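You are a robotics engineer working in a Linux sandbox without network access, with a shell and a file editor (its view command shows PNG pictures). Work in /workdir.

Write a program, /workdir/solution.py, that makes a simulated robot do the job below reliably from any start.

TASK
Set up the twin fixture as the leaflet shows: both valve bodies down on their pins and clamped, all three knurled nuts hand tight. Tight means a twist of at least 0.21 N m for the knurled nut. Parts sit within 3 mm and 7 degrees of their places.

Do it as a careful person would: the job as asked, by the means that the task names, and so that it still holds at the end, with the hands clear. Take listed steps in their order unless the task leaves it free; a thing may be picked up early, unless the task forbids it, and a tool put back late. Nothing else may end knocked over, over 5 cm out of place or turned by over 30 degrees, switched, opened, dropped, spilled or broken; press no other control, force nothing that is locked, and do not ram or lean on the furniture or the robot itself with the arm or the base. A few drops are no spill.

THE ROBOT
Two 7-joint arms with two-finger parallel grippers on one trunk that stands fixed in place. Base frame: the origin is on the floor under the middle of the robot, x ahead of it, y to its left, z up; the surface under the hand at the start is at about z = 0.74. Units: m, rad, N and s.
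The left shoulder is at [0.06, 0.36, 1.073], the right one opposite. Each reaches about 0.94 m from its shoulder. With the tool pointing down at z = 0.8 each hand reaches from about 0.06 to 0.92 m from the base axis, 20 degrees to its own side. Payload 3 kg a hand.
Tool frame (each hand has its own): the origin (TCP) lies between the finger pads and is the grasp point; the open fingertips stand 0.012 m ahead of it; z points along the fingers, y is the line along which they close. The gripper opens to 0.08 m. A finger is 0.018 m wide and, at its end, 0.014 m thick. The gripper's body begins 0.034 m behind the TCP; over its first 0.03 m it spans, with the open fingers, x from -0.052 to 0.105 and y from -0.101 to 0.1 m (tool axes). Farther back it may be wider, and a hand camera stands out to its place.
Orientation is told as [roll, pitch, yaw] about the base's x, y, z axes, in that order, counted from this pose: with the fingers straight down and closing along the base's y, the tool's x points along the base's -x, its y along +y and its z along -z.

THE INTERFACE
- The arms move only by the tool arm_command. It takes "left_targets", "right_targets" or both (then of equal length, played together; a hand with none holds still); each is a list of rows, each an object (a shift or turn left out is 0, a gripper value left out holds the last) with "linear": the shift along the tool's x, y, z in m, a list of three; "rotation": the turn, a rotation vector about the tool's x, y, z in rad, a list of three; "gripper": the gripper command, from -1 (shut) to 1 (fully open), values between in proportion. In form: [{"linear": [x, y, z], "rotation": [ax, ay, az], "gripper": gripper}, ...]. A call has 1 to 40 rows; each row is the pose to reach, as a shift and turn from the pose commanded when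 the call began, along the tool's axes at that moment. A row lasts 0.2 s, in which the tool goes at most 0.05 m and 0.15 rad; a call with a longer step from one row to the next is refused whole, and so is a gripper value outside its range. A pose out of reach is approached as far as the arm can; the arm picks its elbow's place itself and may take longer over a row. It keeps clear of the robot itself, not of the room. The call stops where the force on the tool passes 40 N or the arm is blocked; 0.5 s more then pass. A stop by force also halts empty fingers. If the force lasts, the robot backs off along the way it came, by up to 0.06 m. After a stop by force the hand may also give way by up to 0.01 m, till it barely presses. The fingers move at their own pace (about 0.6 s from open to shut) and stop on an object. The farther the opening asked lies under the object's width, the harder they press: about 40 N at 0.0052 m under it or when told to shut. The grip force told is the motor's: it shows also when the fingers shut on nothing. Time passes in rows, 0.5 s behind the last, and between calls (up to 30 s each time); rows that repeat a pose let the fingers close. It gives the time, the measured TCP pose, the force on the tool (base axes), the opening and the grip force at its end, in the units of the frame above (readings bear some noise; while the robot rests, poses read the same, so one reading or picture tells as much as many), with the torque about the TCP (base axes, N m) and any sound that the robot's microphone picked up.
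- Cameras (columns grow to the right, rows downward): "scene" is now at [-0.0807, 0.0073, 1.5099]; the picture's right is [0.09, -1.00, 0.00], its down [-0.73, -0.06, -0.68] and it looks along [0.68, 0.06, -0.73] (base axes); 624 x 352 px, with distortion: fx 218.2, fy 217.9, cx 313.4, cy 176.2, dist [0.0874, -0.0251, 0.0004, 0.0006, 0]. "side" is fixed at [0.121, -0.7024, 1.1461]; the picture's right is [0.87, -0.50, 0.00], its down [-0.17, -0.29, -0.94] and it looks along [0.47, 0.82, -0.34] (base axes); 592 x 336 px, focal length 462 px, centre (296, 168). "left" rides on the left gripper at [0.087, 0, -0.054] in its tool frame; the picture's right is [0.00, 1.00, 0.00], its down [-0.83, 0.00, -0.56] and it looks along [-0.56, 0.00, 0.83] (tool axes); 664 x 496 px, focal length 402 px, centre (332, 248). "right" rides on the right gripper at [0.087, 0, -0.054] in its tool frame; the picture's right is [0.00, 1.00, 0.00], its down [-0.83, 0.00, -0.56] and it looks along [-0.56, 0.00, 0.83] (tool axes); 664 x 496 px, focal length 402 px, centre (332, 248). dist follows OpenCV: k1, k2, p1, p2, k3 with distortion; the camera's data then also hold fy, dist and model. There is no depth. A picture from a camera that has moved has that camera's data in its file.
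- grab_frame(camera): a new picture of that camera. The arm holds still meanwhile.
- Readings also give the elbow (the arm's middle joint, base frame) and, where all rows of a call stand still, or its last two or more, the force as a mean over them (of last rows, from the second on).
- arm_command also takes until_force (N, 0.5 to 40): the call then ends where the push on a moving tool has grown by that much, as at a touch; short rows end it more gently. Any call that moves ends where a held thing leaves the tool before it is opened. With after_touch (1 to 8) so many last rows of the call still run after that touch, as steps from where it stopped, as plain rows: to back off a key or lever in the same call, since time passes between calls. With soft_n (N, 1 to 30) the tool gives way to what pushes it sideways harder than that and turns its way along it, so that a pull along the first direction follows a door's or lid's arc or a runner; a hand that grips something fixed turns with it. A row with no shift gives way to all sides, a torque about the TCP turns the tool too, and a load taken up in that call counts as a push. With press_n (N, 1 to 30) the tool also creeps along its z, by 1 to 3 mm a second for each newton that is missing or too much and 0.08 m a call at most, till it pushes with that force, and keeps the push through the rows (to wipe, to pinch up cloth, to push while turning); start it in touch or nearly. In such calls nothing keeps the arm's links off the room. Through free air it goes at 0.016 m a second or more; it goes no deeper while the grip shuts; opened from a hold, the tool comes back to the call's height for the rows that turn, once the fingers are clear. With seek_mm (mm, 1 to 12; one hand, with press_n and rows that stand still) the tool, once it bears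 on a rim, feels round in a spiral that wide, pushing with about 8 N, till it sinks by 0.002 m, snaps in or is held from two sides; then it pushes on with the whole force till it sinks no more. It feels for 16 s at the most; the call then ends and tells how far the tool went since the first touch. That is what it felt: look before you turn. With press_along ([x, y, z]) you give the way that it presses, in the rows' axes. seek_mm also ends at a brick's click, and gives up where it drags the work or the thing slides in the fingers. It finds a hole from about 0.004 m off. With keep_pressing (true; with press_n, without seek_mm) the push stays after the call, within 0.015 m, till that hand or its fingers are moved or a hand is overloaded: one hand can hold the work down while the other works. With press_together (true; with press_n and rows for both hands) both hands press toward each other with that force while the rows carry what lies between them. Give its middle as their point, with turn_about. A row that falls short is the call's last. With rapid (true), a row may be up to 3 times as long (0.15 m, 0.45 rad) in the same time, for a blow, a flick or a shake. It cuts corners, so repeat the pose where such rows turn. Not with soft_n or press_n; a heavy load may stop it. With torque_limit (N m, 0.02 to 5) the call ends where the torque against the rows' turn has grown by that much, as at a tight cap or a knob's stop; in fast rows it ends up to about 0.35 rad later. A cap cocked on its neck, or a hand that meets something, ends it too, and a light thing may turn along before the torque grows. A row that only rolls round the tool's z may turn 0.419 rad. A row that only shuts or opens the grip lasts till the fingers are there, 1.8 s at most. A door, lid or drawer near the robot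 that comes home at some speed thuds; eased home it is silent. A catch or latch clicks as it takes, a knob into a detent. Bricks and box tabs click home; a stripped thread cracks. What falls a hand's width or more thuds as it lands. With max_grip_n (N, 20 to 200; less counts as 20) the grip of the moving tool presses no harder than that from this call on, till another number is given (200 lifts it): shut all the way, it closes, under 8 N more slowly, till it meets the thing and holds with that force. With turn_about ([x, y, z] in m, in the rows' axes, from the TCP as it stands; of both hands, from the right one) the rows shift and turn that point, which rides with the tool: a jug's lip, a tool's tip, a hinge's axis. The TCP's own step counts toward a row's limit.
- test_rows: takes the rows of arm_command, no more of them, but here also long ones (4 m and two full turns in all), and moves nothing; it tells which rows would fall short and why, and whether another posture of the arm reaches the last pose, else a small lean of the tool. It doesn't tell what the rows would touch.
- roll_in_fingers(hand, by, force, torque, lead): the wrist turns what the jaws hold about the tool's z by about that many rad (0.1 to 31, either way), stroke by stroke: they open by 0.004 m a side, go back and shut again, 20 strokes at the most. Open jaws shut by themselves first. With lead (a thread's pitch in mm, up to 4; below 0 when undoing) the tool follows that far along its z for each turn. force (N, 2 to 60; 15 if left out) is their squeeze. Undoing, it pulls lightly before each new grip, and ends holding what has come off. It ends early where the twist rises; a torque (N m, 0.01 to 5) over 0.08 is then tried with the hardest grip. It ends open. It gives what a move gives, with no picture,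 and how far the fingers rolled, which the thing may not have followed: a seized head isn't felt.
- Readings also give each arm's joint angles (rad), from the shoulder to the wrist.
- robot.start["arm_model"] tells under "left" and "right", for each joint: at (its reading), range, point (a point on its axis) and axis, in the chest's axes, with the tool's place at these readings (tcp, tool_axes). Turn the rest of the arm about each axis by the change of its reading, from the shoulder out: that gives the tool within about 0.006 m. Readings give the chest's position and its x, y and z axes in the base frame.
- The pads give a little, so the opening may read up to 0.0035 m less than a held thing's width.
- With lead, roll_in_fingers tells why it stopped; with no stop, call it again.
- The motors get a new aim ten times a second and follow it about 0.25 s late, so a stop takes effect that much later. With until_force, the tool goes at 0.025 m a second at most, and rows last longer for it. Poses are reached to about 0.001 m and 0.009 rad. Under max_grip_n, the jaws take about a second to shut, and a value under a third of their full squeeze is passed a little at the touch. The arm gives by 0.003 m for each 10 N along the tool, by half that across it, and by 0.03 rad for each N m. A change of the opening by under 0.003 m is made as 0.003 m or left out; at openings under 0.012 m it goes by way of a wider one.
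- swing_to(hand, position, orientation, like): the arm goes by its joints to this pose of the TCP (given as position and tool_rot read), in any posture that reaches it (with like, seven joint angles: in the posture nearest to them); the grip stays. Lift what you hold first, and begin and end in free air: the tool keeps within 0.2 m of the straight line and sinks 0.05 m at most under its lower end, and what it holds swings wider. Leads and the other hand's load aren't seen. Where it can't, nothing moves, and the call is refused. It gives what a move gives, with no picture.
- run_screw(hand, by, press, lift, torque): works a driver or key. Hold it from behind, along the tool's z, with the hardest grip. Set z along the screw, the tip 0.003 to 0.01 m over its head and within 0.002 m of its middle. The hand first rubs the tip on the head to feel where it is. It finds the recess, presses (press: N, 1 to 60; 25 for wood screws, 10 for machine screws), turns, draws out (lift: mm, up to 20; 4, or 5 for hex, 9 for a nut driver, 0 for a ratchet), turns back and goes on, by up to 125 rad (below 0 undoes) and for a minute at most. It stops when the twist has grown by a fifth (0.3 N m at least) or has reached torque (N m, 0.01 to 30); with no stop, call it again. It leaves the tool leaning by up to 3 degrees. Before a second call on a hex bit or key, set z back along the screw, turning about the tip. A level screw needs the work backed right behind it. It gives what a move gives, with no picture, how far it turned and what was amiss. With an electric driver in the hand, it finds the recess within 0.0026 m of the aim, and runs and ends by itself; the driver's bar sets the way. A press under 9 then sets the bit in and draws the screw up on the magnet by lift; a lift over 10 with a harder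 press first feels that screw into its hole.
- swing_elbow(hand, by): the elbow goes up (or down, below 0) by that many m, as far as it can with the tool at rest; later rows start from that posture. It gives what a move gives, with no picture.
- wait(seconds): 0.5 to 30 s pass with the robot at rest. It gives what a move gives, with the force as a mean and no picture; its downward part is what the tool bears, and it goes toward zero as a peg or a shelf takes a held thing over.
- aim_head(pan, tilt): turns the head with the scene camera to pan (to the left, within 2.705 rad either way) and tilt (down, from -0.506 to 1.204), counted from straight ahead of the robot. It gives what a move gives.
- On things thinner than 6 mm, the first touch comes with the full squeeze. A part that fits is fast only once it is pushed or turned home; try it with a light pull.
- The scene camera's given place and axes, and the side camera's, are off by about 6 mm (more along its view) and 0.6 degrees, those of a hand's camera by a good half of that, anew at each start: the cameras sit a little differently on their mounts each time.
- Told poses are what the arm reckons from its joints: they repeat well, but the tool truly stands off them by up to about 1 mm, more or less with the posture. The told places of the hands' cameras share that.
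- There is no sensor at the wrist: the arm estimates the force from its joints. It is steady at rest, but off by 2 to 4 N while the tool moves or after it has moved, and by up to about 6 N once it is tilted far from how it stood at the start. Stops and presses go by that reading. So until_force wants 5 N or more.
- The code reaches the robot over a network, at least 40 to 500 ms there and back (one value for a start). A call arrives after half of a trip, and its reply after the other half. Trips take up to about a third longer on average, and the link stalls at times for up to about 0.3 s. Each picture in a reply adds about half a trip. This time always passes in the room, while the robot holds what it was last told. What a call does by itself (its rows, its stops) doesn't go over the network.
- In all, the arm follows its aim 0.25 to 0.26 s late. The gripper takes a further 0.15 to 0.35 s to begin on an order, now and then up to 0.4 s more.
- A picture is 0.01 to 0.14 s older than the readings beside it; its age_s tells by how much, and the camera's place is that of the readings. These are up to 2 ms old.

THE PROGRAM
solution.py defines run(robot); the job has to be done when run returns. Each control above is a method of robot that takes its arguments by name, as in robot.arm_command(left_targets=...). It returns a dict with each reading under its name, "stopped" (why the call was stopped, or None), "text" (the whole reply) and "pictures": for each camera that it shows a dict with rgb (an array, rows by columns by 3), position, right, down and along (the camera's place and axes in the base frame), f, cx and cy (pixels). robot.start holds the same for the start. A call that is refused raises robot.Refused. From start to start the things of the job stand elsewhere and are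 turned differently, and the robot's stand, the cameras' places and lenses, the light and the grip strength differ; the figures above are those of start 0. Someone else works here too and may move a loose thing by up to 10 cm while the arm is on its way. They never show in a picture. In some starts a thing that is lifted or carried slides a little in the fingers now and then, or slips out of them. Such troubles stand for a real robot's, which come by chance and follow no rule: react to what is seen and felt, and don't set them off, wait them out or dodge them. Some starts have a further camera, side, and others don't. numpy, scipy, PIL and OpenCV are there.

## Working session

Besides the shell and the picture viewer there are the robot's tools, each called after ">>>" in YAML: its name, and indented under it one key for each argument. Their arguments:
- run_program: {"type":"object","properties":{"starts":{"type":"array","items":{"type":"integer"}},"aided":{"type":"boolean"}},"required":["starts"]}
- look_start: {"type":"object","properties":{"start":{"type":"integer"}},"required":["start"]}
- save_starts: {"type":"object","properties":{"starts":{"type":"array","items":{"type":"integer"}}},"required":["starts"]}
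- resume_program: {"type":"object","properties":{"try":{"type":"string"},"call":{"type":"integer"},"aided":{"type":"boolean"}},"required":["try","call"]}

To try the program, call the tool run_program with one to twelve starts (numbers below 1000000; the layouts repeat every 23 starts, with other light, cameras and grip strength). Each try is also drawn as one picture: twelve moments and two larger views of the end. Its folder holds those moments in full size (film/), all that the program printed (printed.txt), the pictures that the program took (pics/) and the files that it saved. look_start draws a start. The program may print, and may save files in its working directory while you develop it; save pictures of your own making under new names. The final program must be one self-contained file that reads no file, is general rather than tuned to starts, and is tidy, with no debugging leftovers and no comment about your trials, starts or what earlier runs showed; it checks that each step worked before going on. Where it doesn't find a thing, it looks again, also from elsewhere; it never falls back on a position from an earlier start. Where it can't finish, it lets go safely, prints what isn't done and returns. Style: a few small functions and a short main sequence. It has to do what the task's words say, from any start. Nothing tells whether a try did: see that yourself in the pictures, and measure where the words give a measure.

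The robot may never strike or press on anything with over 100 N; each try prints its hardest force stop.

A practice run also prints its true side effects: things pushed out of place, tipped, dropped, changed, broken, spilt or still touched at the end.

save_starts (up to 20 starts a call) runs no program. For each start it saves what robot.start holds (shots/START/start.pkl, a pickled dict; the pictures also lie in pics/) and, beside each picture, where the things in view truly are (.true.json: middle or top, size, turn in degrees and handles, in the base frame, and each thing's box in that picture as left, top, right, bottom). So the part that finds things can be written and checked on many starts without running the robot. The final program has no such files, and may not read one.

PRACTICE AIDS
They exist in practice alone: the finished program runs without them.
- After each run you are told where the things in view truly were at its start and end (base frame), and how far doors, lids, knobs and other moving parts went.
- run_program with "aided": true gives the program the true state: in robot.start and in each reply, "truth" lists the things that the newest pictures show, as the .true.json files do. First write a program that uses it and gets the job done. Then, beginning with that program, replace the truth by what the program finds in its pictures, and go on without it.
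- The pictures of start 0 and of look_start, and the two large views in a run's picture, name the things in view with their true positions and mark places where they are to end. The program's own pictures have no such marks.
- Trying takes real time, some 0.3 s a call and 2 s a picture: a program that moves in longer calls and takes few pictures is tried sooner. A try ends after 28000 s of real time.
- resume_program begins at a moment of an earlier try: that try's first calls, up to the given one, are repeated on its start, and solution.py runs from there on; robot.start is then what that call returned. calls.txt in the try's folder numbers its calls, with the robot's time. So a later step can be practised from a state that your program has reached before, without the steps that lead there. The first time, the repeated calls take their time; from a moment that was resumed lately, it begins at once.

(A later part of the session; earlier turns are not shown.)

View /workdir/runs/014_start1/film.png

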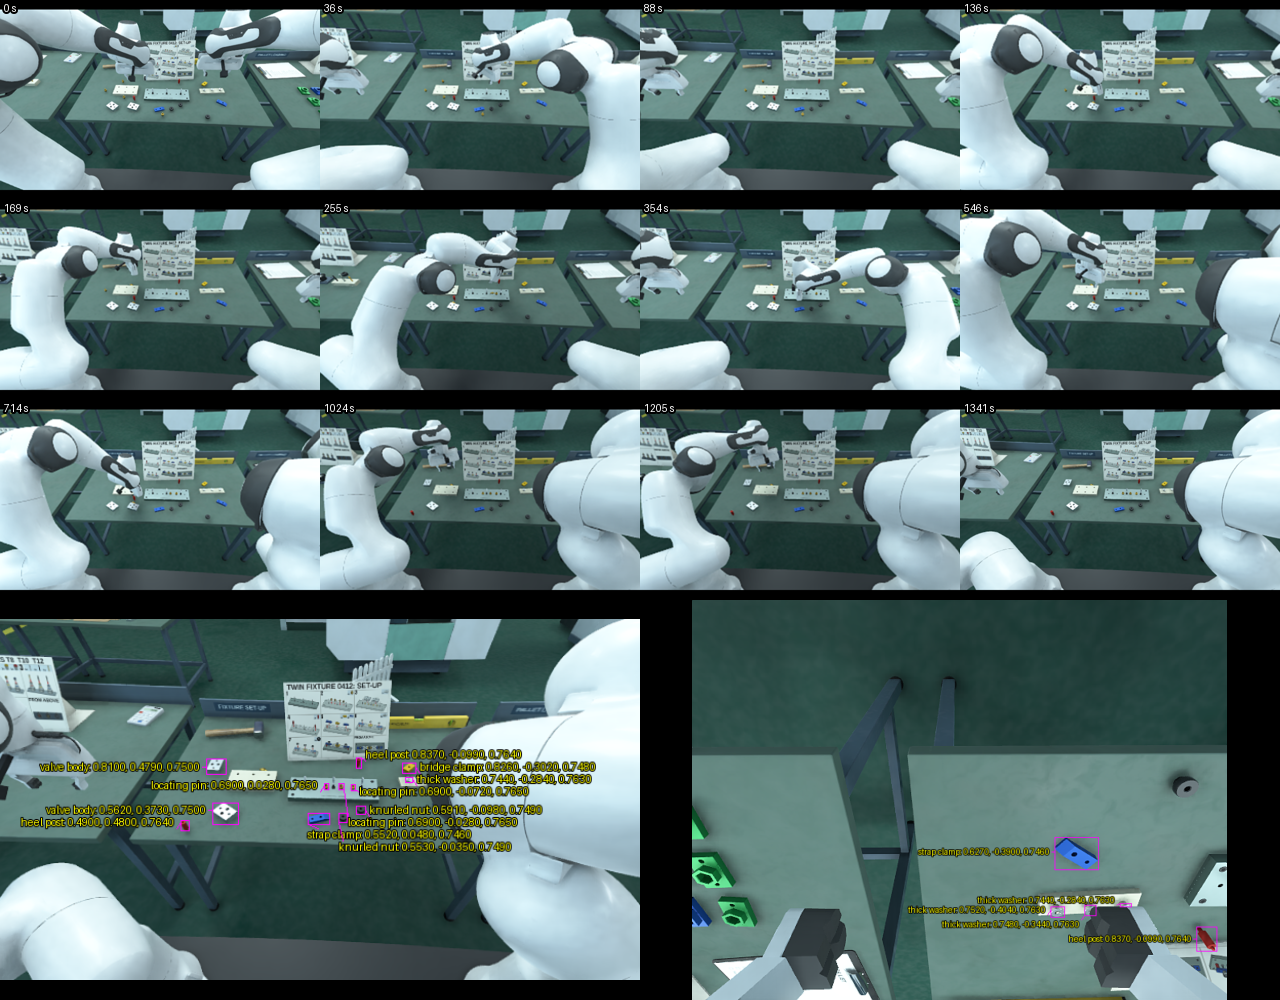

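```bash
cd /workdir && cat mm.py | head -20; python3 t16.py runs/014_start1/state_0331.b64 | cut -c1-200 | head -16; cp tmp/o.png tmp/h.png; ls runs/014_start1/pics | tail -6; python3 - <<'E'
import cv2,glob,numpy as np
fs=sorted(glob.glob('/workdir/runs/014_start1/pics/*left.png'))[-3:]
h=cv2.imread('/workdir/tmp/h.png')[100:420,150:574];h=cv2.resize(h,(664,496))
I=[cv2.imread(f) for f in fs]+[h]
cv2.imwrite('/workdir/tmp/o.png',np.vstack([np.hstack(I[:2]),np.hstack(I[2:])]))
E
```

```text
import cv2,numpy as np,sys
def mont(files,out,cols=2,rot=True,scale=1):
    ims=[cv2.imread(f) for f in files]
    if rot: ims=[cv2.rotate(i,cv2.ROTATE_180) for i in ims]
    for f,i in zip(files,ims): cv2.putText(i,f.split('/')[-1],(5,15),0,0.5,(0,255,255),1)
    while len(ims)%cols: ims.append(np.zeros_like(ims[0]))
    im=np.vstack([np.hstack(ims[i:i+cols]) for i in range(0,len(ims),cols)])
    if scale!=1: im=cv2.resize(im,None,fx=scale,fy=scale,interpolation=cv2.INTER_AREA if scale<1 else cv2.INTER_CUBIC)
    cv2.imwrite(out,im)
if __name__=='__main__':
    mont(sys.argv[3:],'tmp/o.png',int(sys.argv[1]),scale=float(sys.argv[2]))
[('valv', array([562., 372., 751.]), np.float64(0.97)), ('brid', array([ 827., -302.,  749.]), np.float64(0.94)), ('stra', array([553.,  47., 747.]), np.float64(0.9)), ('knur', array([ 495., -268.,  7
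left 896
(0.795,0.281,0.020) yaw  -22 pitch  -0 st 0.659 w 0.5 w34 fingers -13.6 hand 32.4 wrist [130.45 130.45]
(0.795,0.281,0.020) yaw  158 pitch  -0 st 0.659 w -2.6 w34 fingers -13.6 hand 32.4 wrist [130.45 130.45]
(0.796,0.281,0.019) yaw  -22 pitch   0 st 0.660 w 0.5 w34 fingers -13.7 hand 32.3 wrist [130.31 130.31]
(0.794,0.282,0.019) yaw  158 pitch  -0 st 0.658 w -2.6 w34 fingers -13.7 hand 32.3 wrist [130.31 130.31]
(0.796,0.281,0.019) yaw  158 pitch  -0 st 0.660 w -2.6 w34 fingers -13.7 hand 32.3 wrist [130.31 130.31]
(0.794,0.282,0.019) yaw  -22 pitch  -0 st 0.658 w 0.5 w34 fingers -13.7 hand 32.3 wrist [130.31 130.31]
(0.793,0.282,0.019) yaw  158 pitch  -0 st 0.658 w -2.6 w34 fingers -14.1 hand 31.9 wrist [129.91 129.91]
(0.796,0.281,0.019) yaw  -22 pitch  -0 st 0.661 w 0.5 w34 fingers -14.1 hand 31.9 wrist [129.91 129.91]
(0.793,0.282,0.019) yaw  -22 pitch  -0 st 0.658 w 0.5 w34 fingers -14.1 hand 31.9 wrist [129.91 129.91]
(0.796,0.281,0.019) yaw  158 pitch  -0 st 0.661 w -2.6 w34 fingers -14.1 hand 31.9 wrist [129.91 129.91]
(0.794,0.282,0.020) yaw  -22 pitch  -5 st 0.644 w 0.5 w34 fingers -14.3 hand 30.9 wrist [129.64 122.29]
(0.795,0.281,0.020) yaw  158 pitch  -5 st 0.676 w -2.6 w34 fingers -14.3 hand 28.9 wrist [129.64 137.03]
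right 0
383_left.json
383_left.png
385_left.json
385_left.png
387_left.json
387_left.png
```

View /workdir/tmp/o.png

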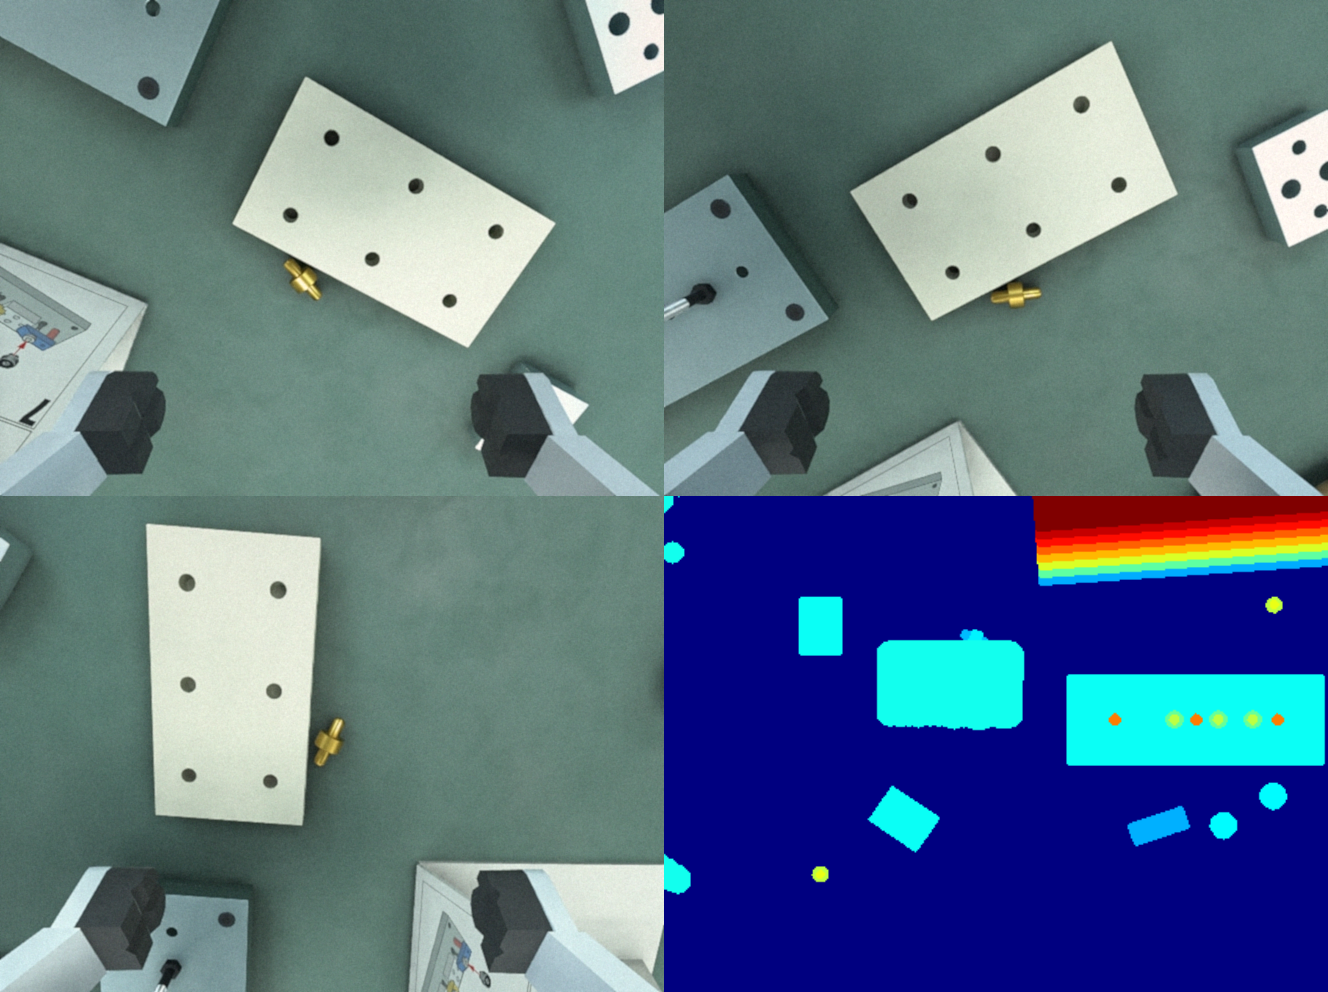

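```bash
cd /workdir && python3 brief.py runs/014_start{3,4,5,9,10,11,14,17,21} | grep -v "seated False\|twist\|survey\|Done\| end$\|left the tool\|=====x" | sed 's/ TRUE.*//; s/st0\.[0-9]* w-\?[0-9.]*//g' | cut -c1-170
```

```text
===== runs/014_start3
#37 t77 locating pin left c0.9 w8 (0.430,0.293,0.035) y-15 p-0  -> (0.589,0.128,0.043) y-75 p-0 
#45 t93 feel True [ 0.2 0.6 13.1] F [-0.1, 0.7, -0.4]
#48 t96 feel True [ 0.7 -0.2 13.1] F [-1.2, 1.4, -0.8]
#51 t99 feel True [ 1. -0.2 12.9] F [-2.0, -0.3, -0.7]
#54 t102 feel True [ 1.3 0.1 13. ] F [-1.1, 0.7, 1.3]
#57 t105 feel True [ 1.1 -0. 12.9] F [-1.6, 1.1, -0.3]
#60 t108 feel True [ 1.6 0.4 13. ] F [0.1, 2.1, -0.2]
#63 t111 feel True [ 1.1 0.1 13. ] F [-2.2, 0.1, 0.4]
#66 t114 feel True [ 0.6 0.3 12.8] F [-2.1, -0.2, 0.2]
#73 t120 locating pin left c0.5 w8 (0.431,0.403,0.035) y-45 p-0  -> (0.589,0.172,0.043) y-75 p-0 
locating pin: the grip missed
#86 t145 search -> False [(([508.6, 284.3, 747.2]), 0.75, 0), (([770.4, 496.6, 755.2]), 0.52, 1), (([390.1, 342.1, 747.2]), 0.82, 0)]
#87 t145 locating pin left c0.9 w8 (0.770,0.497,0.035) y-89 p-0  -> (0.589,0.172,0.043) y-90 p-0 
#89 t152 located [ 0.6 -4.1 0. ] 0.0deg sc 0.80 loose 16 true [(([-0. , 3.5, 1.8]), -5.0, 0)]
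locating pin: something is in the way
#97 t167 search -> False [(([508.6, 284.3, 747.2]), 0.75, 0), (([390.1, 342.1, 747.2]), 0.82, 0), (([771.5, 495.1, 755.2]), 0.67, 1)]
#98 t167 locating pin left c1.1 w8 (0.772,0.495,0.035) y-14 p-0  -> (0.589,0.172,0.043) y-105 p-0 
#106 t187 feel True [ 0.9 -0.3 12.5] F [-0.1, -1.3, -0.9]
#109 t190 feel True [ 0.5 -0.1 12.8] F [-1.2, -0.4, -0.6]
#111 t190 in hand [-0. -0.1 -0.3] [0.1 2.6 0. ] sc 0.61 w 7.0 true [(([0.5, 3.5, 1. ]), -96.0, 1)]
#112 t193 feel True [ 0.3 0.6 12.6] F [-1.1, -0.4, -1.3]
#114 t194 in hand [-0.1 0. 0. ] [ 0.1 -0.2 -0. ] sc 0.52 w 7.0 true [(([1.2, 2.7, 1. ]), -95.0, 4)]
#115 t196 feel True [ 1.2 0.4 12.5] F [-2.0, -1.0, 0.2]
#118 t199 feel True [ 1.2 -0.4 12.7] F [0.3, -1.0, -0.5]
#121 t202 feel True [ 2. 0.7 12.3] F [1.7, -0.3, -0.4]
#124 t205 feel True [ 0.2 0.9 12.4] F [1.7, 0.7, 0.1]
#127 t208 feel True [ 1.2 0.9 12.4] F [-0.3, 0.3, 0.6]
#139 t228 search -> True [(([508.6, 284.3, 747.2]), 0.75, 0), (([390.1, 342.1, 747.2]), 0.82, 0)]
#140 t228 locating pin STOPOVER left c15.5 w18 (0.395,0.349,0.015) y-123 p-30  -> (0.544,0.073,0.043) y-105 p60 
#151 t269 locating pin left c0.7 w8 (0.545,0.080,0.055) y-105 p-0  -> (0.589,0.228,0.043) y-75 p-0 
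#159 t285 feel True [-0.1 0.9 12.7] F [-1.5, 0.7, -1.9]
#162 t288 feel True [ 1.1 0.9 12.6] F [-0.9, 0.6, -0.1]
#165 t291 feel True [ 1.6 0.4 12.7] F [-0.5, -1.0, -0.4]
#168 t294 feel True [ 1.4 0.9 12.5] F [0.6, -0.1, 0.5]
#171 t297 feel True [ 0.5 0.1 12.7] F [0.9, 1.2, 0.8]
#174 t300 feel True [ 1.1 0.3 12.6] F [0.4, -1.1, -1.0]
#177 t303 feel True [ 0.6 0.5 12.5] F [0.6, 0.6, -0.2]
#180 t305 feel True [ 0.7 -0. 12.8] F [0.6, 0.7, -0.2]
#187 t312 locating pin STOPOVER left c72.1 w18 (0.513,0.284,0.016) y-1 p-0  -> (0.393,0.080,0.016) y0 p-0 
#199 t358 test: right hand would fall short: row 7, 8, 9, 10 (row 7: joint 2, 7 at its end (1 is at the shoulder); short by 0.021 m and 1.152 rad; another posture of the 
#200 t358 test: right hand would fall short: row 7, 8 (row 7: joint 2, 7 at its end (1 is at the shoulder); short by 0.021 m and 1.152 rad; another posture of the arm rea
#201 t358 locating pin STOPOVER left c15.7 w18 (0.398,0.080,0.015) y-180 p-30  -> (0.544,0.073,0.043) y-105 p60 
#212 t386 locating pin left c0.6 w8 (0.545,0.080,0.055) y-105 p-0  -> (0.589,0.272,0.043) y-75 p-0 
#219 t399 in hand [ 0.7 -0.3 1. ] [-0.1 0.5 0. ] sc 0.48 w 7.0 true [(([0.1, 1.5, 2.1]), -133.0, 179)]
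#220 t403 feel True [ 1. 0.3 12. ] F [-0.4, 0.1, -1.9]
#222 t404 in hand [ 0.1 0.2 -0.2] [ 0. 2.9 -0. ] sc 0.68 w 7.0 true [(([0.4, 1.9, 1.9]), -133.0, 179)]
#253 t470 heel post left c0.4 w16 (0.453,0.234,0.037) y-62 p-0  -> (0.589,0.066,0.045) y-75 p-0 
#261 t486 feel True [ 1.9 0.4 12.1] F [0.0, 1.4, -1.6]
#268 t492 heel post left c0.4 w16 (0.541,0.619,0.037) y-15 p-0  -> (0.589,0.334,0.045) y-75 p-0 
#276 t511 feel True [ 0.6 0.4 13. ] F [0.3, 0.6, -0.1]
#309 t582 strap clamp left c0.4 w26 (0.426,0.000,0.012) y-132 p-0  -> (0.589,0.311,0.062) y-90 p-0 
#313 t593 STOP [425.4 -0.4 752.4] 0.0381 stopped in row 9 (left hand): the force on the tool passed its limit at 40 N (the readings are from after the stop)
strap clamp: the fingers met something
#321 t610 search -> False [(([425.2, 1.8, 744.2]), 0.99, 1)]
#322 t610 strap clamp left c2.3 w26 (0.442,0.020,0.014) y-131 p-5  -> (0.589,0.336,0.064) y-90 p-5 
#329 t626 in hand [ 0.3 -2.8 0.6] [ 0.1 -1.3 0.1] sc 0.68 w 25.9 true [(([-0.1, 4.6, 2.1]), -90.0, 0)]
#330 t630 feel True [ 0.8 -0. 25. ] F [0.0, 0.7, -1.0]
#333 t633 feel True [ 0.8 0.1 24.2] F [0.6, -0.4, -2.4]
#336 t636 feel True [ 1. 0.4 23.4] F [-0.3, 0.2, -3.0]
#339 t639 feel True [ 1.3 0.4 19.1] F [0.3, 1.3, -2.7]
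#341 t640 in hand [ 0. -0.4 3.7] [ 0.1 -9.5 -0.1] sc 0.67 w 25.9 true [(([0.8, 3.5, 2.4]), -90.0, 9)]
#342 t642 feel True [ 0.8 -0.1 23.9] F [1.0, 1.5, -2.5]
#345 t645 feel True [ 0.5 -0.2 24. ] F [0.6, 1.4, -1.4]
#348 t648 feel True [ 0.8 -0.1 23.9] F [1.6, 1.9, -1.4]
#351 t651 feel True [ 0.8 0.2 24.1] F [-0.3, 1.4, -0.5]
#359 t664 washer right c0.2 w23 (0.717,-0.175,0.029) y-16 p-0  -> (0.589,0.096,0.076) y90 p-0 
#367 t684 feel False [-0.2 -1.3 -3. ] F [1.0, -1.0, -0.9]
#371 t686 washer right c0.1 w23 (0.756,-0.126,0.029) y71 p-0  -> (0.589,0.200,0.076) y90 p-0 
#373 t691 located [-6.3 0.7 0. ] 0.0deg sc 0.76 loose 5 true [(([1.3, 1.3, 2. ]), -122.0, 0)]
washer: something is in the way
#381 t706 search -> False [(([789.6, -76.3, 761. ]), 0.3, 1), (([ 749.8, -126.1, 761. ]), 0.62, 1)]
#382 t706 washer right c0.8 w23 (0.789,-0.077,0.029) y41 p-5  -> (0.590,0.199,0.076) y105 p-5 
#384 t711 located [-8.1 1.5 0. ] 0.0deg sc 0.69 loose 5 true [(([1.5, 1.7, 2. ]), -122.0, 0)]
washer: something is in the way
#392 t725 search -> False [(([ 749.8, -126.1, 761. ]), 0.62, 1), (([781.6, -74. , 761. ]), 0.6, 1)]
#393 t725 washer right c0.2 w23 (0.750,-0.126,0.029) y-0 p-0  -> (0.589,0.200,0.076) y75 p-0 
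#401 t745 feel False [-0.4 -1. -3.6] F [-0.7, -0.2, -0.7]
#405 t748 washer STOPOVER right c5.1 w23 (0.782,-0.074,0.032) y60 p-0  -> (0.429,0.240,0.011) y135 p-0 
#412 t768 in hand [0.5 0.5 0.5] [ 0.1 -0.2 0. ] sc 0.43 w 21.8 true [(([ 0.1, -1.3, 1.7]), -48.0, 2)]
#417 t782 washer left c1.5 w23 (0.429,0.240,0.011) y-45 p-0  -> (0.589,0.304,0.078) y-45 p-0 
#425 t800 feel False [ 1.3 -0.7 -2.6] F [1.7, 0.8, -0.7]
#446 t992 knurled nut left c0.0 w30 (0.436,-0.267,0.016) y-106 p-0  -> (0.589,0.200,0.091) y-60 p-0 
#453 t1013 in hand [ 0.9 -0.1 1.7] [-0. 1.1 -0. ] sc 0.53 w 28.6 true [(([-0. , 0.6, 1.2]), -44.0, 1)]
#461 t1179 knurled nut left c0.0 w30 (0.385,-0.114,0.016) y-136 p-0  -> (0.589,0.304,0.091) y-45 p-0 
#468 t1196 in hand [-0.2 1.2 2. ] [-0. 2.4 -0.1] sc 0.62 w 29.4
===== runs/014_start4
#72 t129 locating pin STOPOVER left c68.6 w18 (0.727,0.113,0.018) y-177 p-0  -> (0.592,0.100,0.038) y0 p-0 
#83 t174 locating pin STOPOVER left c14.9 w18 (0.595,0.100,0.037) y0 p-35  -> (0.592,-0.076,0.039) y-120 p55 
locating pin: it is not where it was seen
#93 t194 search -> False [(([595.7, 100.4, 770.1]), 0.5, 0)]
#95 t205 locating pin STOPOVER right c15.0 w18 (0.595,0.100,0.037) y-0 p-35  -> (0.591,0.005,0.039) y135 p55 
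locating pin: it is not where it was seen
#105 t227 search -> False [(([595.5, 100.1, 770.1]), 0.69, 0)]
#106 t227 locating pin STOPOVER right c15.8 w18 (0.593,0.100,0.036) y-180 p45  -> (0.594,-0.076,0.040) y75 p-45 
#118 t263 locating pin left c0.6 w8 (0.595,-0.070,0.058) y-105 p-0  -> (0.640,0.122,0.046) y-75 p-0 
locating pin: it is not where it was seen
#128 t287 search -> False [(([ 629.4, -101.7, 770.1]), 0.5, 0)]
#130 t299 locating pin STOPOVER right c14.5 w18 (0.636,-0.108,0.037) y134 p-40  -> (0.482,-0.224,0.027) y60 p50 
#142 t329 locating pin left c0.5 w8 (0.479,-0.229,0.038) y-75 p-0  -> (0.640,0.122,0.046) y-90 p-0 
#149 t348 in hand [-0.2 -0.6 0.1] [-0. 0.2 0. ] sc 0.52 w 7.1 true [(([0.7, 0.3, 0.2]), 148.0, 179)]
#166 t379 valve body left c1.2 w50 (0.464,0.417,0.019) y-100 p-0  -> (0.640,0.101,0.049) y-90 p-0 
#180 t408 search -> False [(([473.8, 380.6, 750.6]), 1.0, 1)]
#181 t408 valve body STOPOVER left c2.7 w50 (0.474,0.381,0.019) y-97 p-0  -> (0.480,0.251,0.019) y-90 p-0 
#193 t434 valve body right c0.6 w50 (0.480,0.251,0.019) y90 p-0  -> (0.640,0.101,0.049) y90 p-0 
#201 t455 feel True [ 0.9 -0.7 11.7] F [0.8, -0.1, -0.6]
#270 t588 washer right c0.1 w23 (0.779,-0.315,0.032) y119 p-0  -> (0.639,-0.054,0.078) y90 p-0 
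#278 t608 feel False [ 0.6 -1.2 -2.9] F [-0.5, 0.4, -1.5]
#282 t610 washer right c0.1 w23 (0.794,-0.257,0.032) y120 p-0  -> (0.640,0.050,0.078) y90 p-0 
#289 t624 in hand [-0.4 1.4 -2.1] [-0. -2.6 0. ] sc 0.85 w 21.5 true [(([ 0.8, -1.2, 0.8]), -134.0, 0)]
#290 t628 feel False [ 0.3 -0.3 -3.6] F [-0.3, 3.8, 0.9]
#294 t630 washer right c0.3 w23 (0.811,-0.202,0.032) y61 p-0  -> (0.640,0.154,0.078) y90 p-0 
#302 t649 feel False [-0. -1.4 -3.3] F [-0.6, 0.6, 0.2]
#337 t1007 knurled nut left c0.0 w30 (0.457,-0.069,0.019) y-89 p-0  -> (0.640,0.154,0.093) y-60 p-0 
#339 t1014 located [ 0.6 -0.7 0. ] 0.0deg sc 0.51 loose 1
#351 t1037 search -> False [(([502.8, 48.1, 749.9]), 0.62, 1)]
===== runs/014_start5
#86 t194 valve body left c0.6 w50 (0.489,0.521,0.019) y-81 p-0  -> (0.640,-0.001,0.049) y-90 p-0 
#94 t217 feel True [ 0.9 -0.5 11.9] F [-0.2, -0.4, 0.5]
#139 t316 bridge clamp left c3.1 w48 (0.532,0.036,0.019) y-11 p-0  -> (0.640,0.049,0.064) y0 p-0 
#146 t332 in hand [ 2.7 0.3 -1.8] [-0. -0.6 0.1] sc 0.78 w 47.7 true [(([-1.6, 0.7, 1.2]), -90.0, 0)]
#147 t339 feel True [ 1.5 -0.1 -1.6] F [2.5, 0.1, 0.6]
#176 t407 washer right c0.6 w23 (0.836,-0.307,0.032) y24 p-5  -> (0.640,-0.055,0.078) y90 p-5 
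#178 t414 located [-4.4 1.3 0. ] 0.0deg sc 0.80 loose 6 true [(([ 0. , 0.5, -0.7]), -67.0, 0)]
#184 t429 feel False [-0.6 -0.9 -2.6] F [2.0, -0.1, -0.8]
#188 t432 washer right c0.1 w23 (0.809,-0.251,0.032) y-15 p-0  -> (0.640,0.049,0.078) y90 p-0 
#196 t456 feel False [ 0.3 -1.1 -2.8] F [1.4, 2.5, 0.3]
#200 t458 washer right c0.2 w23 (0.788,-0.197,0.032) y54 p-0  -> (0.640,0.153,0.078) y90 p-0 
#208 t481 feel False [-0.3 -0.3 -3.1] F [-0.7, 0.0, -1.5]
===== runs/014_start9
#48 t91 locating pin left c0.5 w8 (0.818,0.301,0.037) y-60 p-0  -> (0.691,0.023,0.045) y-75 p-0 
#62 t119 search -> False [(([853.1, 383.7, 757.3]), 0.86, 1), (([769.3, 487. , 757.3]), 0.78, 1), (([614.7, 229.8, 749.3]), 0.81, 0)]
#63 t119 locating pin left c2.3 w8 (0.852,0.383,0.037) y-150 p10  -> (0.690,0.022,0.045) y-105 p10 
#70 t137 in hand [ 0.6 -0. 0. ] [0.1 0. 0. ] sc 0.54 w 7.1 true [(([-1.2, -0.1, 0.1]), 154.0, 1)]
#87 t169 locating pin STOPOVER left c69.4 w34 (0.616,0.228,0.019) y-45 p5  -> (0.571,-0.032,0.019) y-90 p5 
#98 t204 locating pin STOPOVER left c15.6 w18 (0.562,-0.029,0.017) y0 p-30  -> (0.641,-0.074,0.046) y-135 p60 
#121 t253 valve body left c3.5 w50 (0.795,0.209,0.018) y-109 p5  -> (0.691,0.015,0.048) y-90 p5 
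#129 t269 feel True [ 1.7 -0.5 12.8] F [-0.2, 1.6, 0.9]
#136 t275 valve body left c0.7 w50 (0.537,0.458,0.018) y-102 p-0  -> (0.691,0.101,0.048) y-90 p-0 
#150 t303 search -> False [(([535.6, 457.2, 750.3]), 1.0, 1)]
#151 t303 valve body STOPOVER left c3.5 w50 (0.536,0.457,0.018) y77 p-0  -> (0.531,-0.149,0.018) y-90 p-0 
#239 t504 washer right c0.2 w23 (0.818,-0.275,0.031) y135 p-0  -> (0.691,-0.053,0.078) y90 p-0 
#247 t523 feel False [-0.7 -0.3 -3.2] F [-0.6, -0.4, 1.4]
#251 t525 washer right c0.1 w23 (0.790,-0.222,0.031) y107 p-0  -> (0.691,0.051,0.078) y90 p-0 
#259 t544 feel False [-0.8 -0.2 -3. ] F [0.7, -2.1, 4.8]
#263 t547 washer right c1.9 w23 (0.763,-0.169,0.031) y116 p-10  -> (0.690,0.154,0.078) y45 p-10 
#271 t566 feel False [-1.2 -1.2 -2.5] F [-1.2, 0.2, 2.9]
#306 t918 knurled nut left c1.5 w30 (0.785,0.071,0.018) y-165 p-0  -> (0.691,0.155,0.093) y-60 p-0 
#308 t926 located [-2.3 -0.8 0. ] 0.0deg sc 0.47 loose 1 true [(([ 0.5, 0.1, -0.6]), 150.0, 0)]
===== runs/014_start10
#72 t156 locating pin STOPOVER left c18.3 w18 (0.448,0.138,0.016) y1 p-25  -> (0.491,-0.126,0.036) y-120 p65 
#119 t258 heel post left c0.4 w16 (0.364,0.017,0.039) y-89 p-0  -> (0.539,-0.134,0.047) y-90 p-0 
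#127 t276 feel True [ 0.3 0.3 11.7] F [0.4, -0.9, 0.2]
#183 t398 washer right c0.1 w23 (0.608,-0.344,0.031) y106 p-0  -> (0.539,-0.104,0.077) y90 p-0 
#191 t418 feel False [-0. -0.7 -3.5] F [-1.3, -1.3, -0.6]
#195 t422 washer right c0.2 w23 (0.626,-0.288,0.031) y134 p-0  -> (0.539,0.000,0.077) y90 p-0 
#209 t453 search -> False [(([ 648.5, -233.6, 762.3]), 0.3, 1), (([ 452.7, -240.9, 741.8]), 0.87, 1)]
#210 t453 washer right c1.3 w23 (0.453,-0.241,0.012) y59 p-0  -> (0.539,0.000,0.079) y75 p-0 
#218 t473 feel False [-0.4 -0.6 -3. ] F [-0.7, -0.7, 0.2]
#222 t476 washer right c0.0 w23 (0.649,-0.234,0.031) y55 p-0  -> (0.539,0.104,0.077) y90 p-0 
#230 t497 feel False [-0.3 -0.9 -3.1] F [-2.0, -0.9, -1.1]
#250 t683 knurled nut left c0.0 w30 (0.385,-0.097,0.018) y-134 p-0  -> (0.539,0.000,0.092) y-75 p-0 
#252 t691 located [ 1.3 -0.6 0. ] 0.0deg sc 0.47 loose 2 true [(([ 0.1, -0.4, 0.2]), 149.0, 0)]
===== runs/014_start11
#60 t117 locating pin left c0.6 w8 (0.547,0.443,0.037) y-15 p-0  -> (0.690,0.128,0.045) y-75 p-0 
#68 t136 feel True [ 0.6 0.6 11.4] F [0.1, -0.2, 1.4]
#71 t140 feel True [ 0.2 0.3 11.3] F [0.3, -0.1, 1.3]
#74 t143 feel True [ 0.9 0.5 11.4] F [0.2, -0.2, 0.2]
#77 t146 feel True [ 0.2 0.6 11.3] F [0.8, -0.1, -0.8]
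#80 t149 feel True [ 0. 0.1 11. ] F [0.6, -0.9, 1.4]
#83 t152 feel True [ 0.1 0.4 11.1] F [-0.4, -1.2, 1.5]
#85 t153 in hand [-0.3 0.9 0.5] [ 0.1 10.8 0. ] sc 0.80 w 7.1 true [(([-0.6, 1.8, 0.4]), 112.0, 10)]
#90 t160 locating pin STOPOVER left c15.5 w18 (0.633,0.335,0.017) y23 p-30  -> (0.641,0.045,0.046) y-135 p60 
#199 t375 washer right c0.4 w23 (0.825,-0.267,0.031) y136 p-0  -> (0.690,-0.004,0.078) y90 p-0 
#207 t395 feel False [ 0.9 -0.4 -2.3] F [-1.5, -0.8, 2.2]
#211 t398 washer right c1.6 w23 (0.831,-0.207,0.031) y1 p-5  -> (0.690,0.099,0.078) y90 p-5 
washer: something is in the way
#221 t416 search -> False [(([ 838.6, -148.6, 763.2]), 0.35, 1), (([ 830.8, -207.4, 763.2]), 0.77, 1)]
#234 t440 washer right c4.4 w23 (0.828,-0.206,0.031) y-30 p-20  -> (0.688,0.202,0.077) y45 p-20 
#241 t461 in hand [0.9 0.9 1.4] [-0. 10.2 0. ] sc 0.63 w 22.1 true [(([-1.7, -0.7, -1.6]), -22.0, 1)]
#242 t465 feel True [1. 0.3 2.9] F [-1.1, -1.2, 0.9]
#244 t466 in hand [-1.3 -1. -1.5] [ -0.1 -13. 0. ] sc 0.67 w 21.8 true [(([ 0.3, 1.1, -0.6]), -27.0, 12)]
#264 t639 knurled nut right c0.4 w30 (0.598,-0.324,0.018) y47 p-0  -> (0.690,0.100,0.093) y75 p-0 
#279 t809 test: right hand would fall short: row 8, 9 (row 8: joint 7 at its end (1 is at the shoulder); short by 0.047 m and 2.147 rad; another posture of the arm reache
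#281 t809 knurled nut STOPOVER right c1.5 w30 (0.748,-0.237,0.018) y14 p-0  -> (0.530,0.220,0.018) y120 p-0 
===== runs/014_start14
#120 t261 heel post left c5.8 w16 (0.891,0.579,0.038) y16 p-30  -> (0.638,0.287,0.046) y-45 p-30 
#171 t396 washer right c0.1 w23 (0.673,-0.190,0.031) y105 p-0  -> (0.640,0.046,0.077) y90 p-0 
#179 t418 feel False [ 0.1 1.3 -2.6] F [-0.4, -1.4, 2.5]
#183 t421 washer right c0.2 w23 (0.674,-0.129,0.031) y105 p-0  -> (0.640,0.150,0.077) y90 p-0 
#191 t442 feel False [ 0.7 1.2 -2.7] F [0.4, -2.4, -0.1]
#196 t454 washer left c0.1 w23 (0.675,-0.069,0.031) y-120 p-0  -> (0.640,0.254,0.077) y-90 p-0 
#204 t478 feel False [-0.9 -0.3 -2.6] F [-0.4, 0.3, 3.1]
#240 t865 knurled nut left c0.0 w30 (0.465,0.028,0.018) y-89 p-0  -> (0.640,0.254,0.092) y-60 p-0 
#242 t870 located [ 0.4 -0.2 0. ] 0.0deg sc 0.49 loose 1 true [(([-0.8, -0.4, 0.1]), 99.0, 0)]
===== runs/014_start17
#36 t60 locating pin left c5.7 w8 (0.610,0.438,0.039) y-44 p-20  -> (0.738,-0.120,0.047) y-45 p-20 
#48 t109 locating pin STOPOVER left c6.6 w8 (0.863,0.133,0.039) y-15 p-20  -> (0.538,-0.208,0.039) y-60 p-20 
#73 t177 locating pin left c3.3 w8 (0.879,0.368,0.039) y-0 p-15  -> (0.738,-0.020,0.047) y-60 p-15 
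#85 t203 test: left hand would fall short: row 3, 4 (row 3: the arm is stretched; short by 0.011 m and 0.244 rad; another posture of the arm reaches the last pose)
#86 t203 test: left hand would fall short: row 3, 4 (row 3: the arm is stretched; short by 0.011 m and 0.244 rad; another posture of the arm reaches the last pose)
#87 t203 test: left hand would fall short: row 3 (row 3: the arm is stretched; short by 0.008 m and 0.14 rad; another posture of the arm reaches the last pose)
#88 t203 test: left hand would fall short: row 3 (row 3: the arm is stretched; short by 0.004 m and 0.052 rad; another posture of the arm reaches the last pose)
#89 t203 locating pin STOPOVER left c8.3 w8 (0.830,0.023,0.039) y-60 p-25  -> (0.539,-0.007,0.039) y-75 p-25 
#152 t353 heel post left c0.4 w16 (0.591,0.075,0.040) y-44 p-0  -> (0.739,0.084,0.048) y-75 p-0 
#166 t383 search -> False [(([652.2, 63.6, 748.5]), 0.79, 0)]
#167 t383 heel post left c11.9 w16 (0.642,0.054,0.016) y-137 p40  -> (0.734,0.089,0.047) y-45 p-50 
#180 t420 bridge clamp right c0.2 w26 (0.573,-0.391,0.019) y84 p-0  -> (0.739,-0.050,0.064) y90 p-0 
#188 t444 feel True [-0.1 -0.3 1.6] F [0.2, -0.2, 1.2]
#192 t447 test: right hand would fall short: row 9, 10 (row 9: joint 7 at its end (1 is at the shoulder); short by 0.004 m and 0.209 rad; another posture of the arm reach
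#194 t447 strap clamp STOPOVER right c2.5 w26 (0.706,-0.541,0.015) y37 p-0  -> (0.579,0.070,0.015) y-180 p-0 
#205 t475 test: right hand would fall short: row 6, 7, 8, 9 (row 6: joint 7 at its end (1 is at the shoulder); short by 0.0 m and 1.326 rad; another posture of the arm re
#206 t475 test: right hand would fall short: row 6, 7 (row 6: joint 7 at its end (1 is at the shoulder); short by 0.0 m and 1.326 rad; another posture of the arm reaches 
#207 t475 test: right hand would fall short: row 6, 7, 8, 9 (row 6: joint 7 at its end (1 is at the shoulder); short by 0.001 m and 1.239 rad; another posture of the arm 
#208 t475 test: right hand would fall short: row 6, 7 (row 6: joint 7 at its end (1 is at the shoulder); short by 0.001 m and 1.239 rad; another posture of the arm reache
#209 t475 test: right hand would fall short: row 6, 7, 8, 9 (row 6: joint 7 at its end (1 is at the shoulder); short by 0.001 m and 1.187 rad; another posture of the arm 
#210 t475 test: right hand would fall short: row 6, 7 (row 6: joint 7 at its end (1 is at the shoulder); short by 0.001 m and 1.187 rad; another posture of the arm reache
#211 t475 test: right hand would fall short: row 6, 7, 8, 9 (row 6: joint 2, 7 at its end (1 is at the shoulder); short by 0.002 m and 1.396 rad; another posture of the a
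#212 t475 test: right hand would fall short: row 6, 7 (row 6: joint 2, 7 at its end (1 is at the shoulder); short by 0.002 m and 1.396 rad; another posture of the arm rea
#213 t475 test: right hand would fall short: row 6, 7, 8, 9 (row 6: joint 2, 7 at its end (1 is at the shoulder); short by 0.0 m and 1.326 rad; another posture of the arm
#214 t475 test: right hand would fall short: row 6, 7 (row 6: joint 2, 7 at its end (1 is at the shoulder); short by 0.0 m and 1.326 rad; another posture of the arm reach
#215 t475 test: right hand would fall short: row 8, 9, 10 (row 8: joint 7 at its end (1 is at the shoulder); short by 0.017 m and 1.606 rad; another posture of the arm re
#217 t475 strap clamp STOPOVER right c2.6 w26 (0.612,-0.205,0.015) y78 p-0  -> (0.620,-0.490,0.015) y135 p-0 
#254 t572 washer right c0.1 w23 (0.754,-0.427,0.032) y89 p-0  -> (0.739,-0.154,0.078) y90 p-0 
#262 t591 feel False [-0.8 -0.7 -2.7] F [-0.7, -1.5, 1.4]
#266 t594 washer right c0.0 w23 (0.790,-0.380,0.032) y39 p-0  -> (0.739,-0.050,0.078) y90 p-0 
#274 t614 feel False [-1.5 -0.7 -2.8] F [-0.6, -0.9, 1.7]
#278 t616 washer right c1.0 w23 (0.825,-0.332,0.032) y54 p-5  -> (0.739,0.054,0.078) y30 p-5 
#280 t622 located [-4.5 3. 0. ] 0.0deg sc 0.68 loose 4 true [(([ 1.2, -0.5, -0.4]), -125.0, 0)]
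washer: something is in the way
#288 t637 search -> False [(([ 821.5, -328.5, 763.4]), 0.77, 1)]
#289 t637 washer right c1.4 w23 (0.821,-0.328,0.032) y-45 p-5  -> (0.739,0.054,0.078) y45 p-5 
#297 t662 feel False [-0.5 -0.7 -3.1] F [1.6, 0.2, 1.2]
#331 t1030 knurled nut STOPOVER right c6.0 w30 (0.828,-0.102,0.019) y180 p5  -> (0.619,0.150,0.019) y120 p5 
===== runs/014_start21
#37 t83 test: right hand would fall short: row 6, 7, 8, 9 (row 6: joint 7 at its end (1 is at the shoulder); short by 0.019 m and 0.925 rad; another posture of the arm re
#38 t83 test: right hand would fall short: row 6, 7 (row 6: joint 7 at its end (1 is at the shoulder); short by 0.019 m and 0.925 rad; another posture of the arm reaches 
#39 t83 locating pin right c3.8 w8 (0.836,-0.108,0.038) y165 p10  -> (0.740,-0.121,0.046) y90 p10 
#46 t100 in hand [ 0.1 2.7 -2.9] [0. 1.4 0. ] sc 0.74 w 6.4 true [(([-0.3, -1.5, 0.9]), -133.0, 0)]
#47 t105 feel True [-0.5 -0.1 -2. ] F [-0.2, 0.6, 0.6]
#76 t159 locating pin STOPOVER left c8.0 w8 (0.866,0.088,0.040) y-15 p-25  -> (0.580,0.193,0.040) y-60 p-25 
#126 t270 heel post right c3.2 w16 (0.701,0.165,0.040) y31 p-20  -> (0.739,-0.186,0.048) y60 p-20 
#134 t294 feel True [-1. -1.3 12. ] F [-0.7, -0.8, 0.7]
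#137 t297 feel True [ 0.1 -1.7 11.8] F [-1.5, 0.1, 0.8]
#140 t300 feel True [-0.6 -1.3 12.1] F [-1.1, -2.2, -0.1]
#161 t342 bridge clamp right c0.2 w26 (0.785,-0.530,0.020) y-5 p-0  -> (0.740,-0.050,0.065) y90 p-0 
bridge clamp: it is not where it was seen
#171 t361 search -> False [(([ 710. , -518. , 749.9]), 0.99, 1)]
#172 t361 bridge clamp right c2.4 w26 (0.712,-0.518,0.020) y-7 p15  -> (0.740,-0.048,0.065) y90 p15 
#180 t384 feel True [ 0.3 -0.8 4.3] F [-0.8, -0.8, -0.4]
#183 t388 feel True [-0.4 -0.3 2.9] F [0.8, -0.6, -2.2]
#186 t391 feel True [-0.4 -0.2 4.6] F [0.8, -0.3, -1.0]
#189 t394 feel True [ 0.4 -1.2 3.1] F [0.1, 0.6, -0.7]
#192 t397 feel True [-0.5 -0.5 3.1] F [0.8, -0.2, -1.6]
#199 t403 strap clamp right c2.2 w26 (0.605,-0.247,0.015) y-90 p-0  -> (0.740,-0.161,0.065) y90 p-0 
#206 t424 in hand [ 0.1 0.1 -2.8] [-0. -1.6 0.1] sc 0.79 w 25.6 true [(([ 0.1, -0.2, -0.7]), 90.0, 2)]
#211 t432 strap clamp STOPOVER right c113.6 w70 (0.631,-0.381,0.018) y-1 p-30  -> (0.686,0.070,0.039) y-180 p60 
strap clamp: it is not where it was seen
#221 t456 search -> False [(([ 635.6, -381.9, 747.4]), 0.95, 1)]
#234 t481 washer right c1.2 w23 (0.849,-0.362,0.032) y-29 p-5  -> (0.740,-0.155,0.079) y90 p-5 
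#242 t501 feel False [-0.7 -0.8 -2.9] F [-1.0, -0.8, -0.4]
#246 t504 washer right c1.2 w23 (0.849,-0.306,0.032) y6 p-5  -> (0.740,-0.051,0.079) y75 p-5 
#248 t509 located [-5.2 2.8 0. ] 0.0deg sc 0.77 loose 6 true [(([ 0.2, 0.2, -1.2]), -86.0, 0)]
#254 t523 feel False [-0.3 -0.5 -2.6] F [1.2, 2.0, -0.1]
#258 t526 washer right c1.9 w23 (0.840,-0.243,0.032) y-29 p-5  -> (0.740,0.053,0.079) y30 p-5 
#266 t546 feel False [-0.2 -1. -3.2] F [2.5, -0.8, 1.6]
```

```bash
cd /workdir && grep -h "survey" runs/014_*/printed.txt runs/012_*/printed.txt runs/007_start3/printed.txt | sed 's/leaflet.*//; s/array//g; s/  */ /g' | cut -c1-230; ls runs | grep 014 | tr '\n' ' '; cat off.py; ls runs/014_start3/pics | head -50 | tr '\n' ' '
```

```text
#35 t63 survey [690.5 -1. 760.7 0. 0. -0. ] [([ 3.5, -0.6, 0.8, -0.1, -0.2, -0.2]), ([-2.6, -3.6, -2.9, 0.3, 0.2, 0.4])] [ 1.3 1.6 -0.2 0. 0. -0.1] 
#35 t61 survey [538.9 0.2 759.5 0. 0. -0.1] [([ 3.4, -4.4, -2.5, -0.1, -0.4, -0.3]), ([ 2.3, 1.8, -1.3, 0.4, 0. , 0.4])] [-0. -2.2 -0.9 0. 0. 0. ] 
#35 t56 survey [690. 99.7 760.4 0. 0. -0.1] [([-1.6, 2.3, 0.8, 0.2, 0.1, -0.1]), ([ 3.6, -0.6, -4.7, -0.1, 0.2, 0.1])] [ 0.9 1.6 0.9 0. 0. -0.1] 
#35 t64 survey [640.4 150.4 759.6 0. 0. -0. ] [([ 0.8, -1.5, 7. , -0.1, -0.1, -0.1]), ([ 2.4, -2.9, 0. , 0.1, 0.2, -0.1])] [ 0.8 1. -0. 0. 0. 0. ] 
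#35 t60 survey [739.4 -49.9 760.6 0. 0. 0.1] [([-0.7, 0.4, -2.2, -0.5, -0.3, 0.1]), ([ 4.6, 0.2, 0.8, 0. , 0.2, -0.4])] [-1.7 0.2 -0.1 0. 0. 0. ] 
#35 t65 survey [589.3 -50.6 759.8 0. 0. -0. ] [([ 2.2, 0.3, -4.6, -0. , 0.2, 0.1]), ([ 0.5, 1.2, 6.6, -0. , -0.2, -0.1])] [ 0.3 -0.4 -0.3 0. 0. -0. ] 
#35 t57 survey [740.4 -50.3 761.4 0. 0. -0.2] [([-1.3, 1. , 2.7, -0. , 0.2, 0. ]), ([-0.9, -0.9, -3. , 0.1, -0.2, -0.3])] [ 1.2 1.5 2.1 0. 0. -0.2] 
#35 t56 survey [589.4 200. 758.2 0. 0. 0. ] [([ 2.1, -1.4, 7.8, 0.2, -0.4, 0.2]), ([ 0.1, -0. , 0. , -0.1, 0.1, -0.2])] [-1.9 2.2 -2.9 0. 0. -0.2] 
#35 t53 survey [639.6 50. 760.6 0. 0. -0.2] [([ 0.5, 0.9, -1.3, 0. , -0.3, 0.2]), ([-5.6, -1.9, -2.3, -0.1, -0.1, -0.5])] [ 0.3 0.8 -0.1 0. 0. -0.1] 
#35 t63 survey [639.7 49.2 760.9 0. 0. 0. ] [([-1. , -1.2, 4.7, 0.1, 0.2, 0. ]), ([-0.8, 1.4, -0.4, 0.2, 0. , -0.1])] [-0.4 -2. 0.2 0. 0. 0. ] 
#35 t62 survey [640.8 149.6 760.3 0. 0. -0.1] [([-0.1, -0.4, -5.4, -0.3, 0. , -0.2]), ([-2.8, 0.3, -4.5, 0.2, 0.1, 0. ])] [ 0.8 2.3 -1.3 0. 0. -0.2] 
#35 t54 survey [690.5 50.8 760.3 0. 0. 0. ] [([-0.2, -2.6, 9.8, -0. , -0.7, -0.1]), ([-0.7, 0.5, 6.9, -0.3, -0. , 0.1])] [ 0.1 -1.1 0. 0. 0. 0.1] 
#35 t55 survey [640.7 99.7 761.2 0. 0. -0.1] [([ 3. , 4.8, -1.5, 0.1, 0.5, 0.2]), ([-0.6, 1. , -2.1, 0.2, 0. , -0.2])] [ 1.5 1.3 0.5 0. 0. -0.1] 
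#35 t54 survey [739.2 -51.5 759.6 0. 0. -0.3] [([-1.5, -2.4, -3.5, -0.2, 0.1, 0. ]), ([-1.5, 1.9, 0. , -0.1, 0.2, -0.1])] [ 0.3 0.9 -1.4 0. 0. -0.2] 
#35 t64 survey [589.4 -50.7 760.2 0. 0. -0. ] [([ 2.8, 0.6, -4.8, -0. , 0.1, 0.1]), ([ 0.5, 1.4, 6.7, -0. , -0.2, -0. ])] [ 0.1 -0.8 0.1 0. 0. 0. ] 
#35 t56 survey [639.9 -0.7 761.2 0. 0. -0.1] [([-1.7, 1.4, -3.1, -0.3, -0.2, -0.1]), ([-5. , -0.1, -2.6, -0.2, 0.2, -0. ])] [ 0.3 0.6 -0. 0. 0. -0.1] 
014_start1 014_start10 014_start11 014_start14 014_start17 014_start2 014_start21 014_start3 014_start4 014_start5 014_start7 014_start9 import pickle,glob,time,json,sys,os
for f in sorted(glob.glob('/workdir/src/[a-e]_*.py')): exec(compile(open(f).read(),f,'exec'))
np.set_printoptions(suppress=True,linewidth=170,precision=2)
def truth(s):
    T={}
    for c in ('scene','left','right','side'):
        for t in json.load(open(f'/workdir/shots/{s%23}/pics/000_{c}.true.json'))['things']:T[tuple(t['centre'])]=t
    return list(T.values())
def load(s):
    cache=f'/workdir/tmp/cal2_{s}.pkl'
    L=pickle.load(open(sorted(glob.glob(f'/workdir/runs/*_start{s}/log.pkl'))[0],'rb'))
    V=[View(p,0.08,Calibration(SAME,SAME)) for n,t,o,p in L]
    for v,(n,t,o,p) in zip(V,L):v.arm=n;v.tag=t;v.raw=p['rgb']
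    if not os.path.exists(cache):
        plate=max((find_plate(v,0.76) for v in V[:8]),key=lambda e:e[1])[0]
        pickle.dump({n:solve_mount([v for v in V if v.arm==n],plate) for n in('left','right')},open(cache,'wb'))
    cal=pickle.load(open(cache,'rb'))
    for n in('left','right'):
        c=Calibration(cal[n][0],cal['left'][1]@inv(cal[n][1]));W=[v for v in V if v.arm==n]
        for v in W:v.correct(c)
        c.bench_colour=bench_colour(W,cal['left'][1])
        for v in W:v.correct(c)
    return V,cal
def tile(view,kind,pose,size=220,raw=None,text=''):
    pts,_=outline(view,kind,pose);u=view.project(pts);a=view.project(apply(pose,kind.points));c=(a.max(0)+a.min(0))/2;h=np.ptp(a,axis=0).max()/2+10;k=size/(2*h)
    M=np.array([[-k,0,size/2+k*c[0]],[0,-k,size/2+k*c[1]]]);im=cv2.warpAffine(np.ascontiguousarray(view.raw if raw is None else raw),M,(size,size),flags=cv2.INTER_CUBIC)
    hid=hidden(view,pts,pad_boxes(view.width))
    for q,h in zip(u@M[:,:2].T+M[:,2],hid):cv2.circle(im,tuple(q.round().astype(int)),1,(255,255,0) if h else (255,0,255),-1)
    cv2.putText(im,text,(3,14),0,0.45,(255,255,0),1)
    return im
def sheet(T,cols,out='/workdir/tmp/o.png'):
    T=list(T)
    while len(T)%cols:T.append(T[0]*0)
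    cv2.imwrite(out,np.vstack([np.hstack(T[i:i+cols]) for i in range(0,len(T),cols)])[...,::-1])

def pic(path):
    d=json.load(open(path[:-4]+'.json'));d['rgb']=cv2.imread(path)[...,::-1].copy();return d
def view_of(path,cal=Calibration(SAME,SAME),width=0.08):
    p=pic(path);v=View(p,width,cal);v.raw=p['rgb'];return v
000_left.json 000_left.png 000_right.json 000_right.png 000_scene.json 000_scene.png 000_side.json 000_side.png 003_left.json 003_left.png 006_left.json 006_left.png 008_left.json 008_left.png 011_left.json 011_left.png 014_right.json 014_right.png 017_right.json 017_right.png 019_right.json 019_right.png 022_right.json 022_right.png 024_right.json 024_right.png 027_right.json 027_right.png 029_right.json 029_right.png 032_right.json 032_right.png 036_left.json 036_left.png 039_left.json 039_left.png 041_left.json 041_left.png 044_left.json 044_left.png 049_left.json 049_left.png 056_left.json 056_left.png 059_left.json 059_left.png 063_left.json 063_left.png 066_left.json 066_left.png 
```

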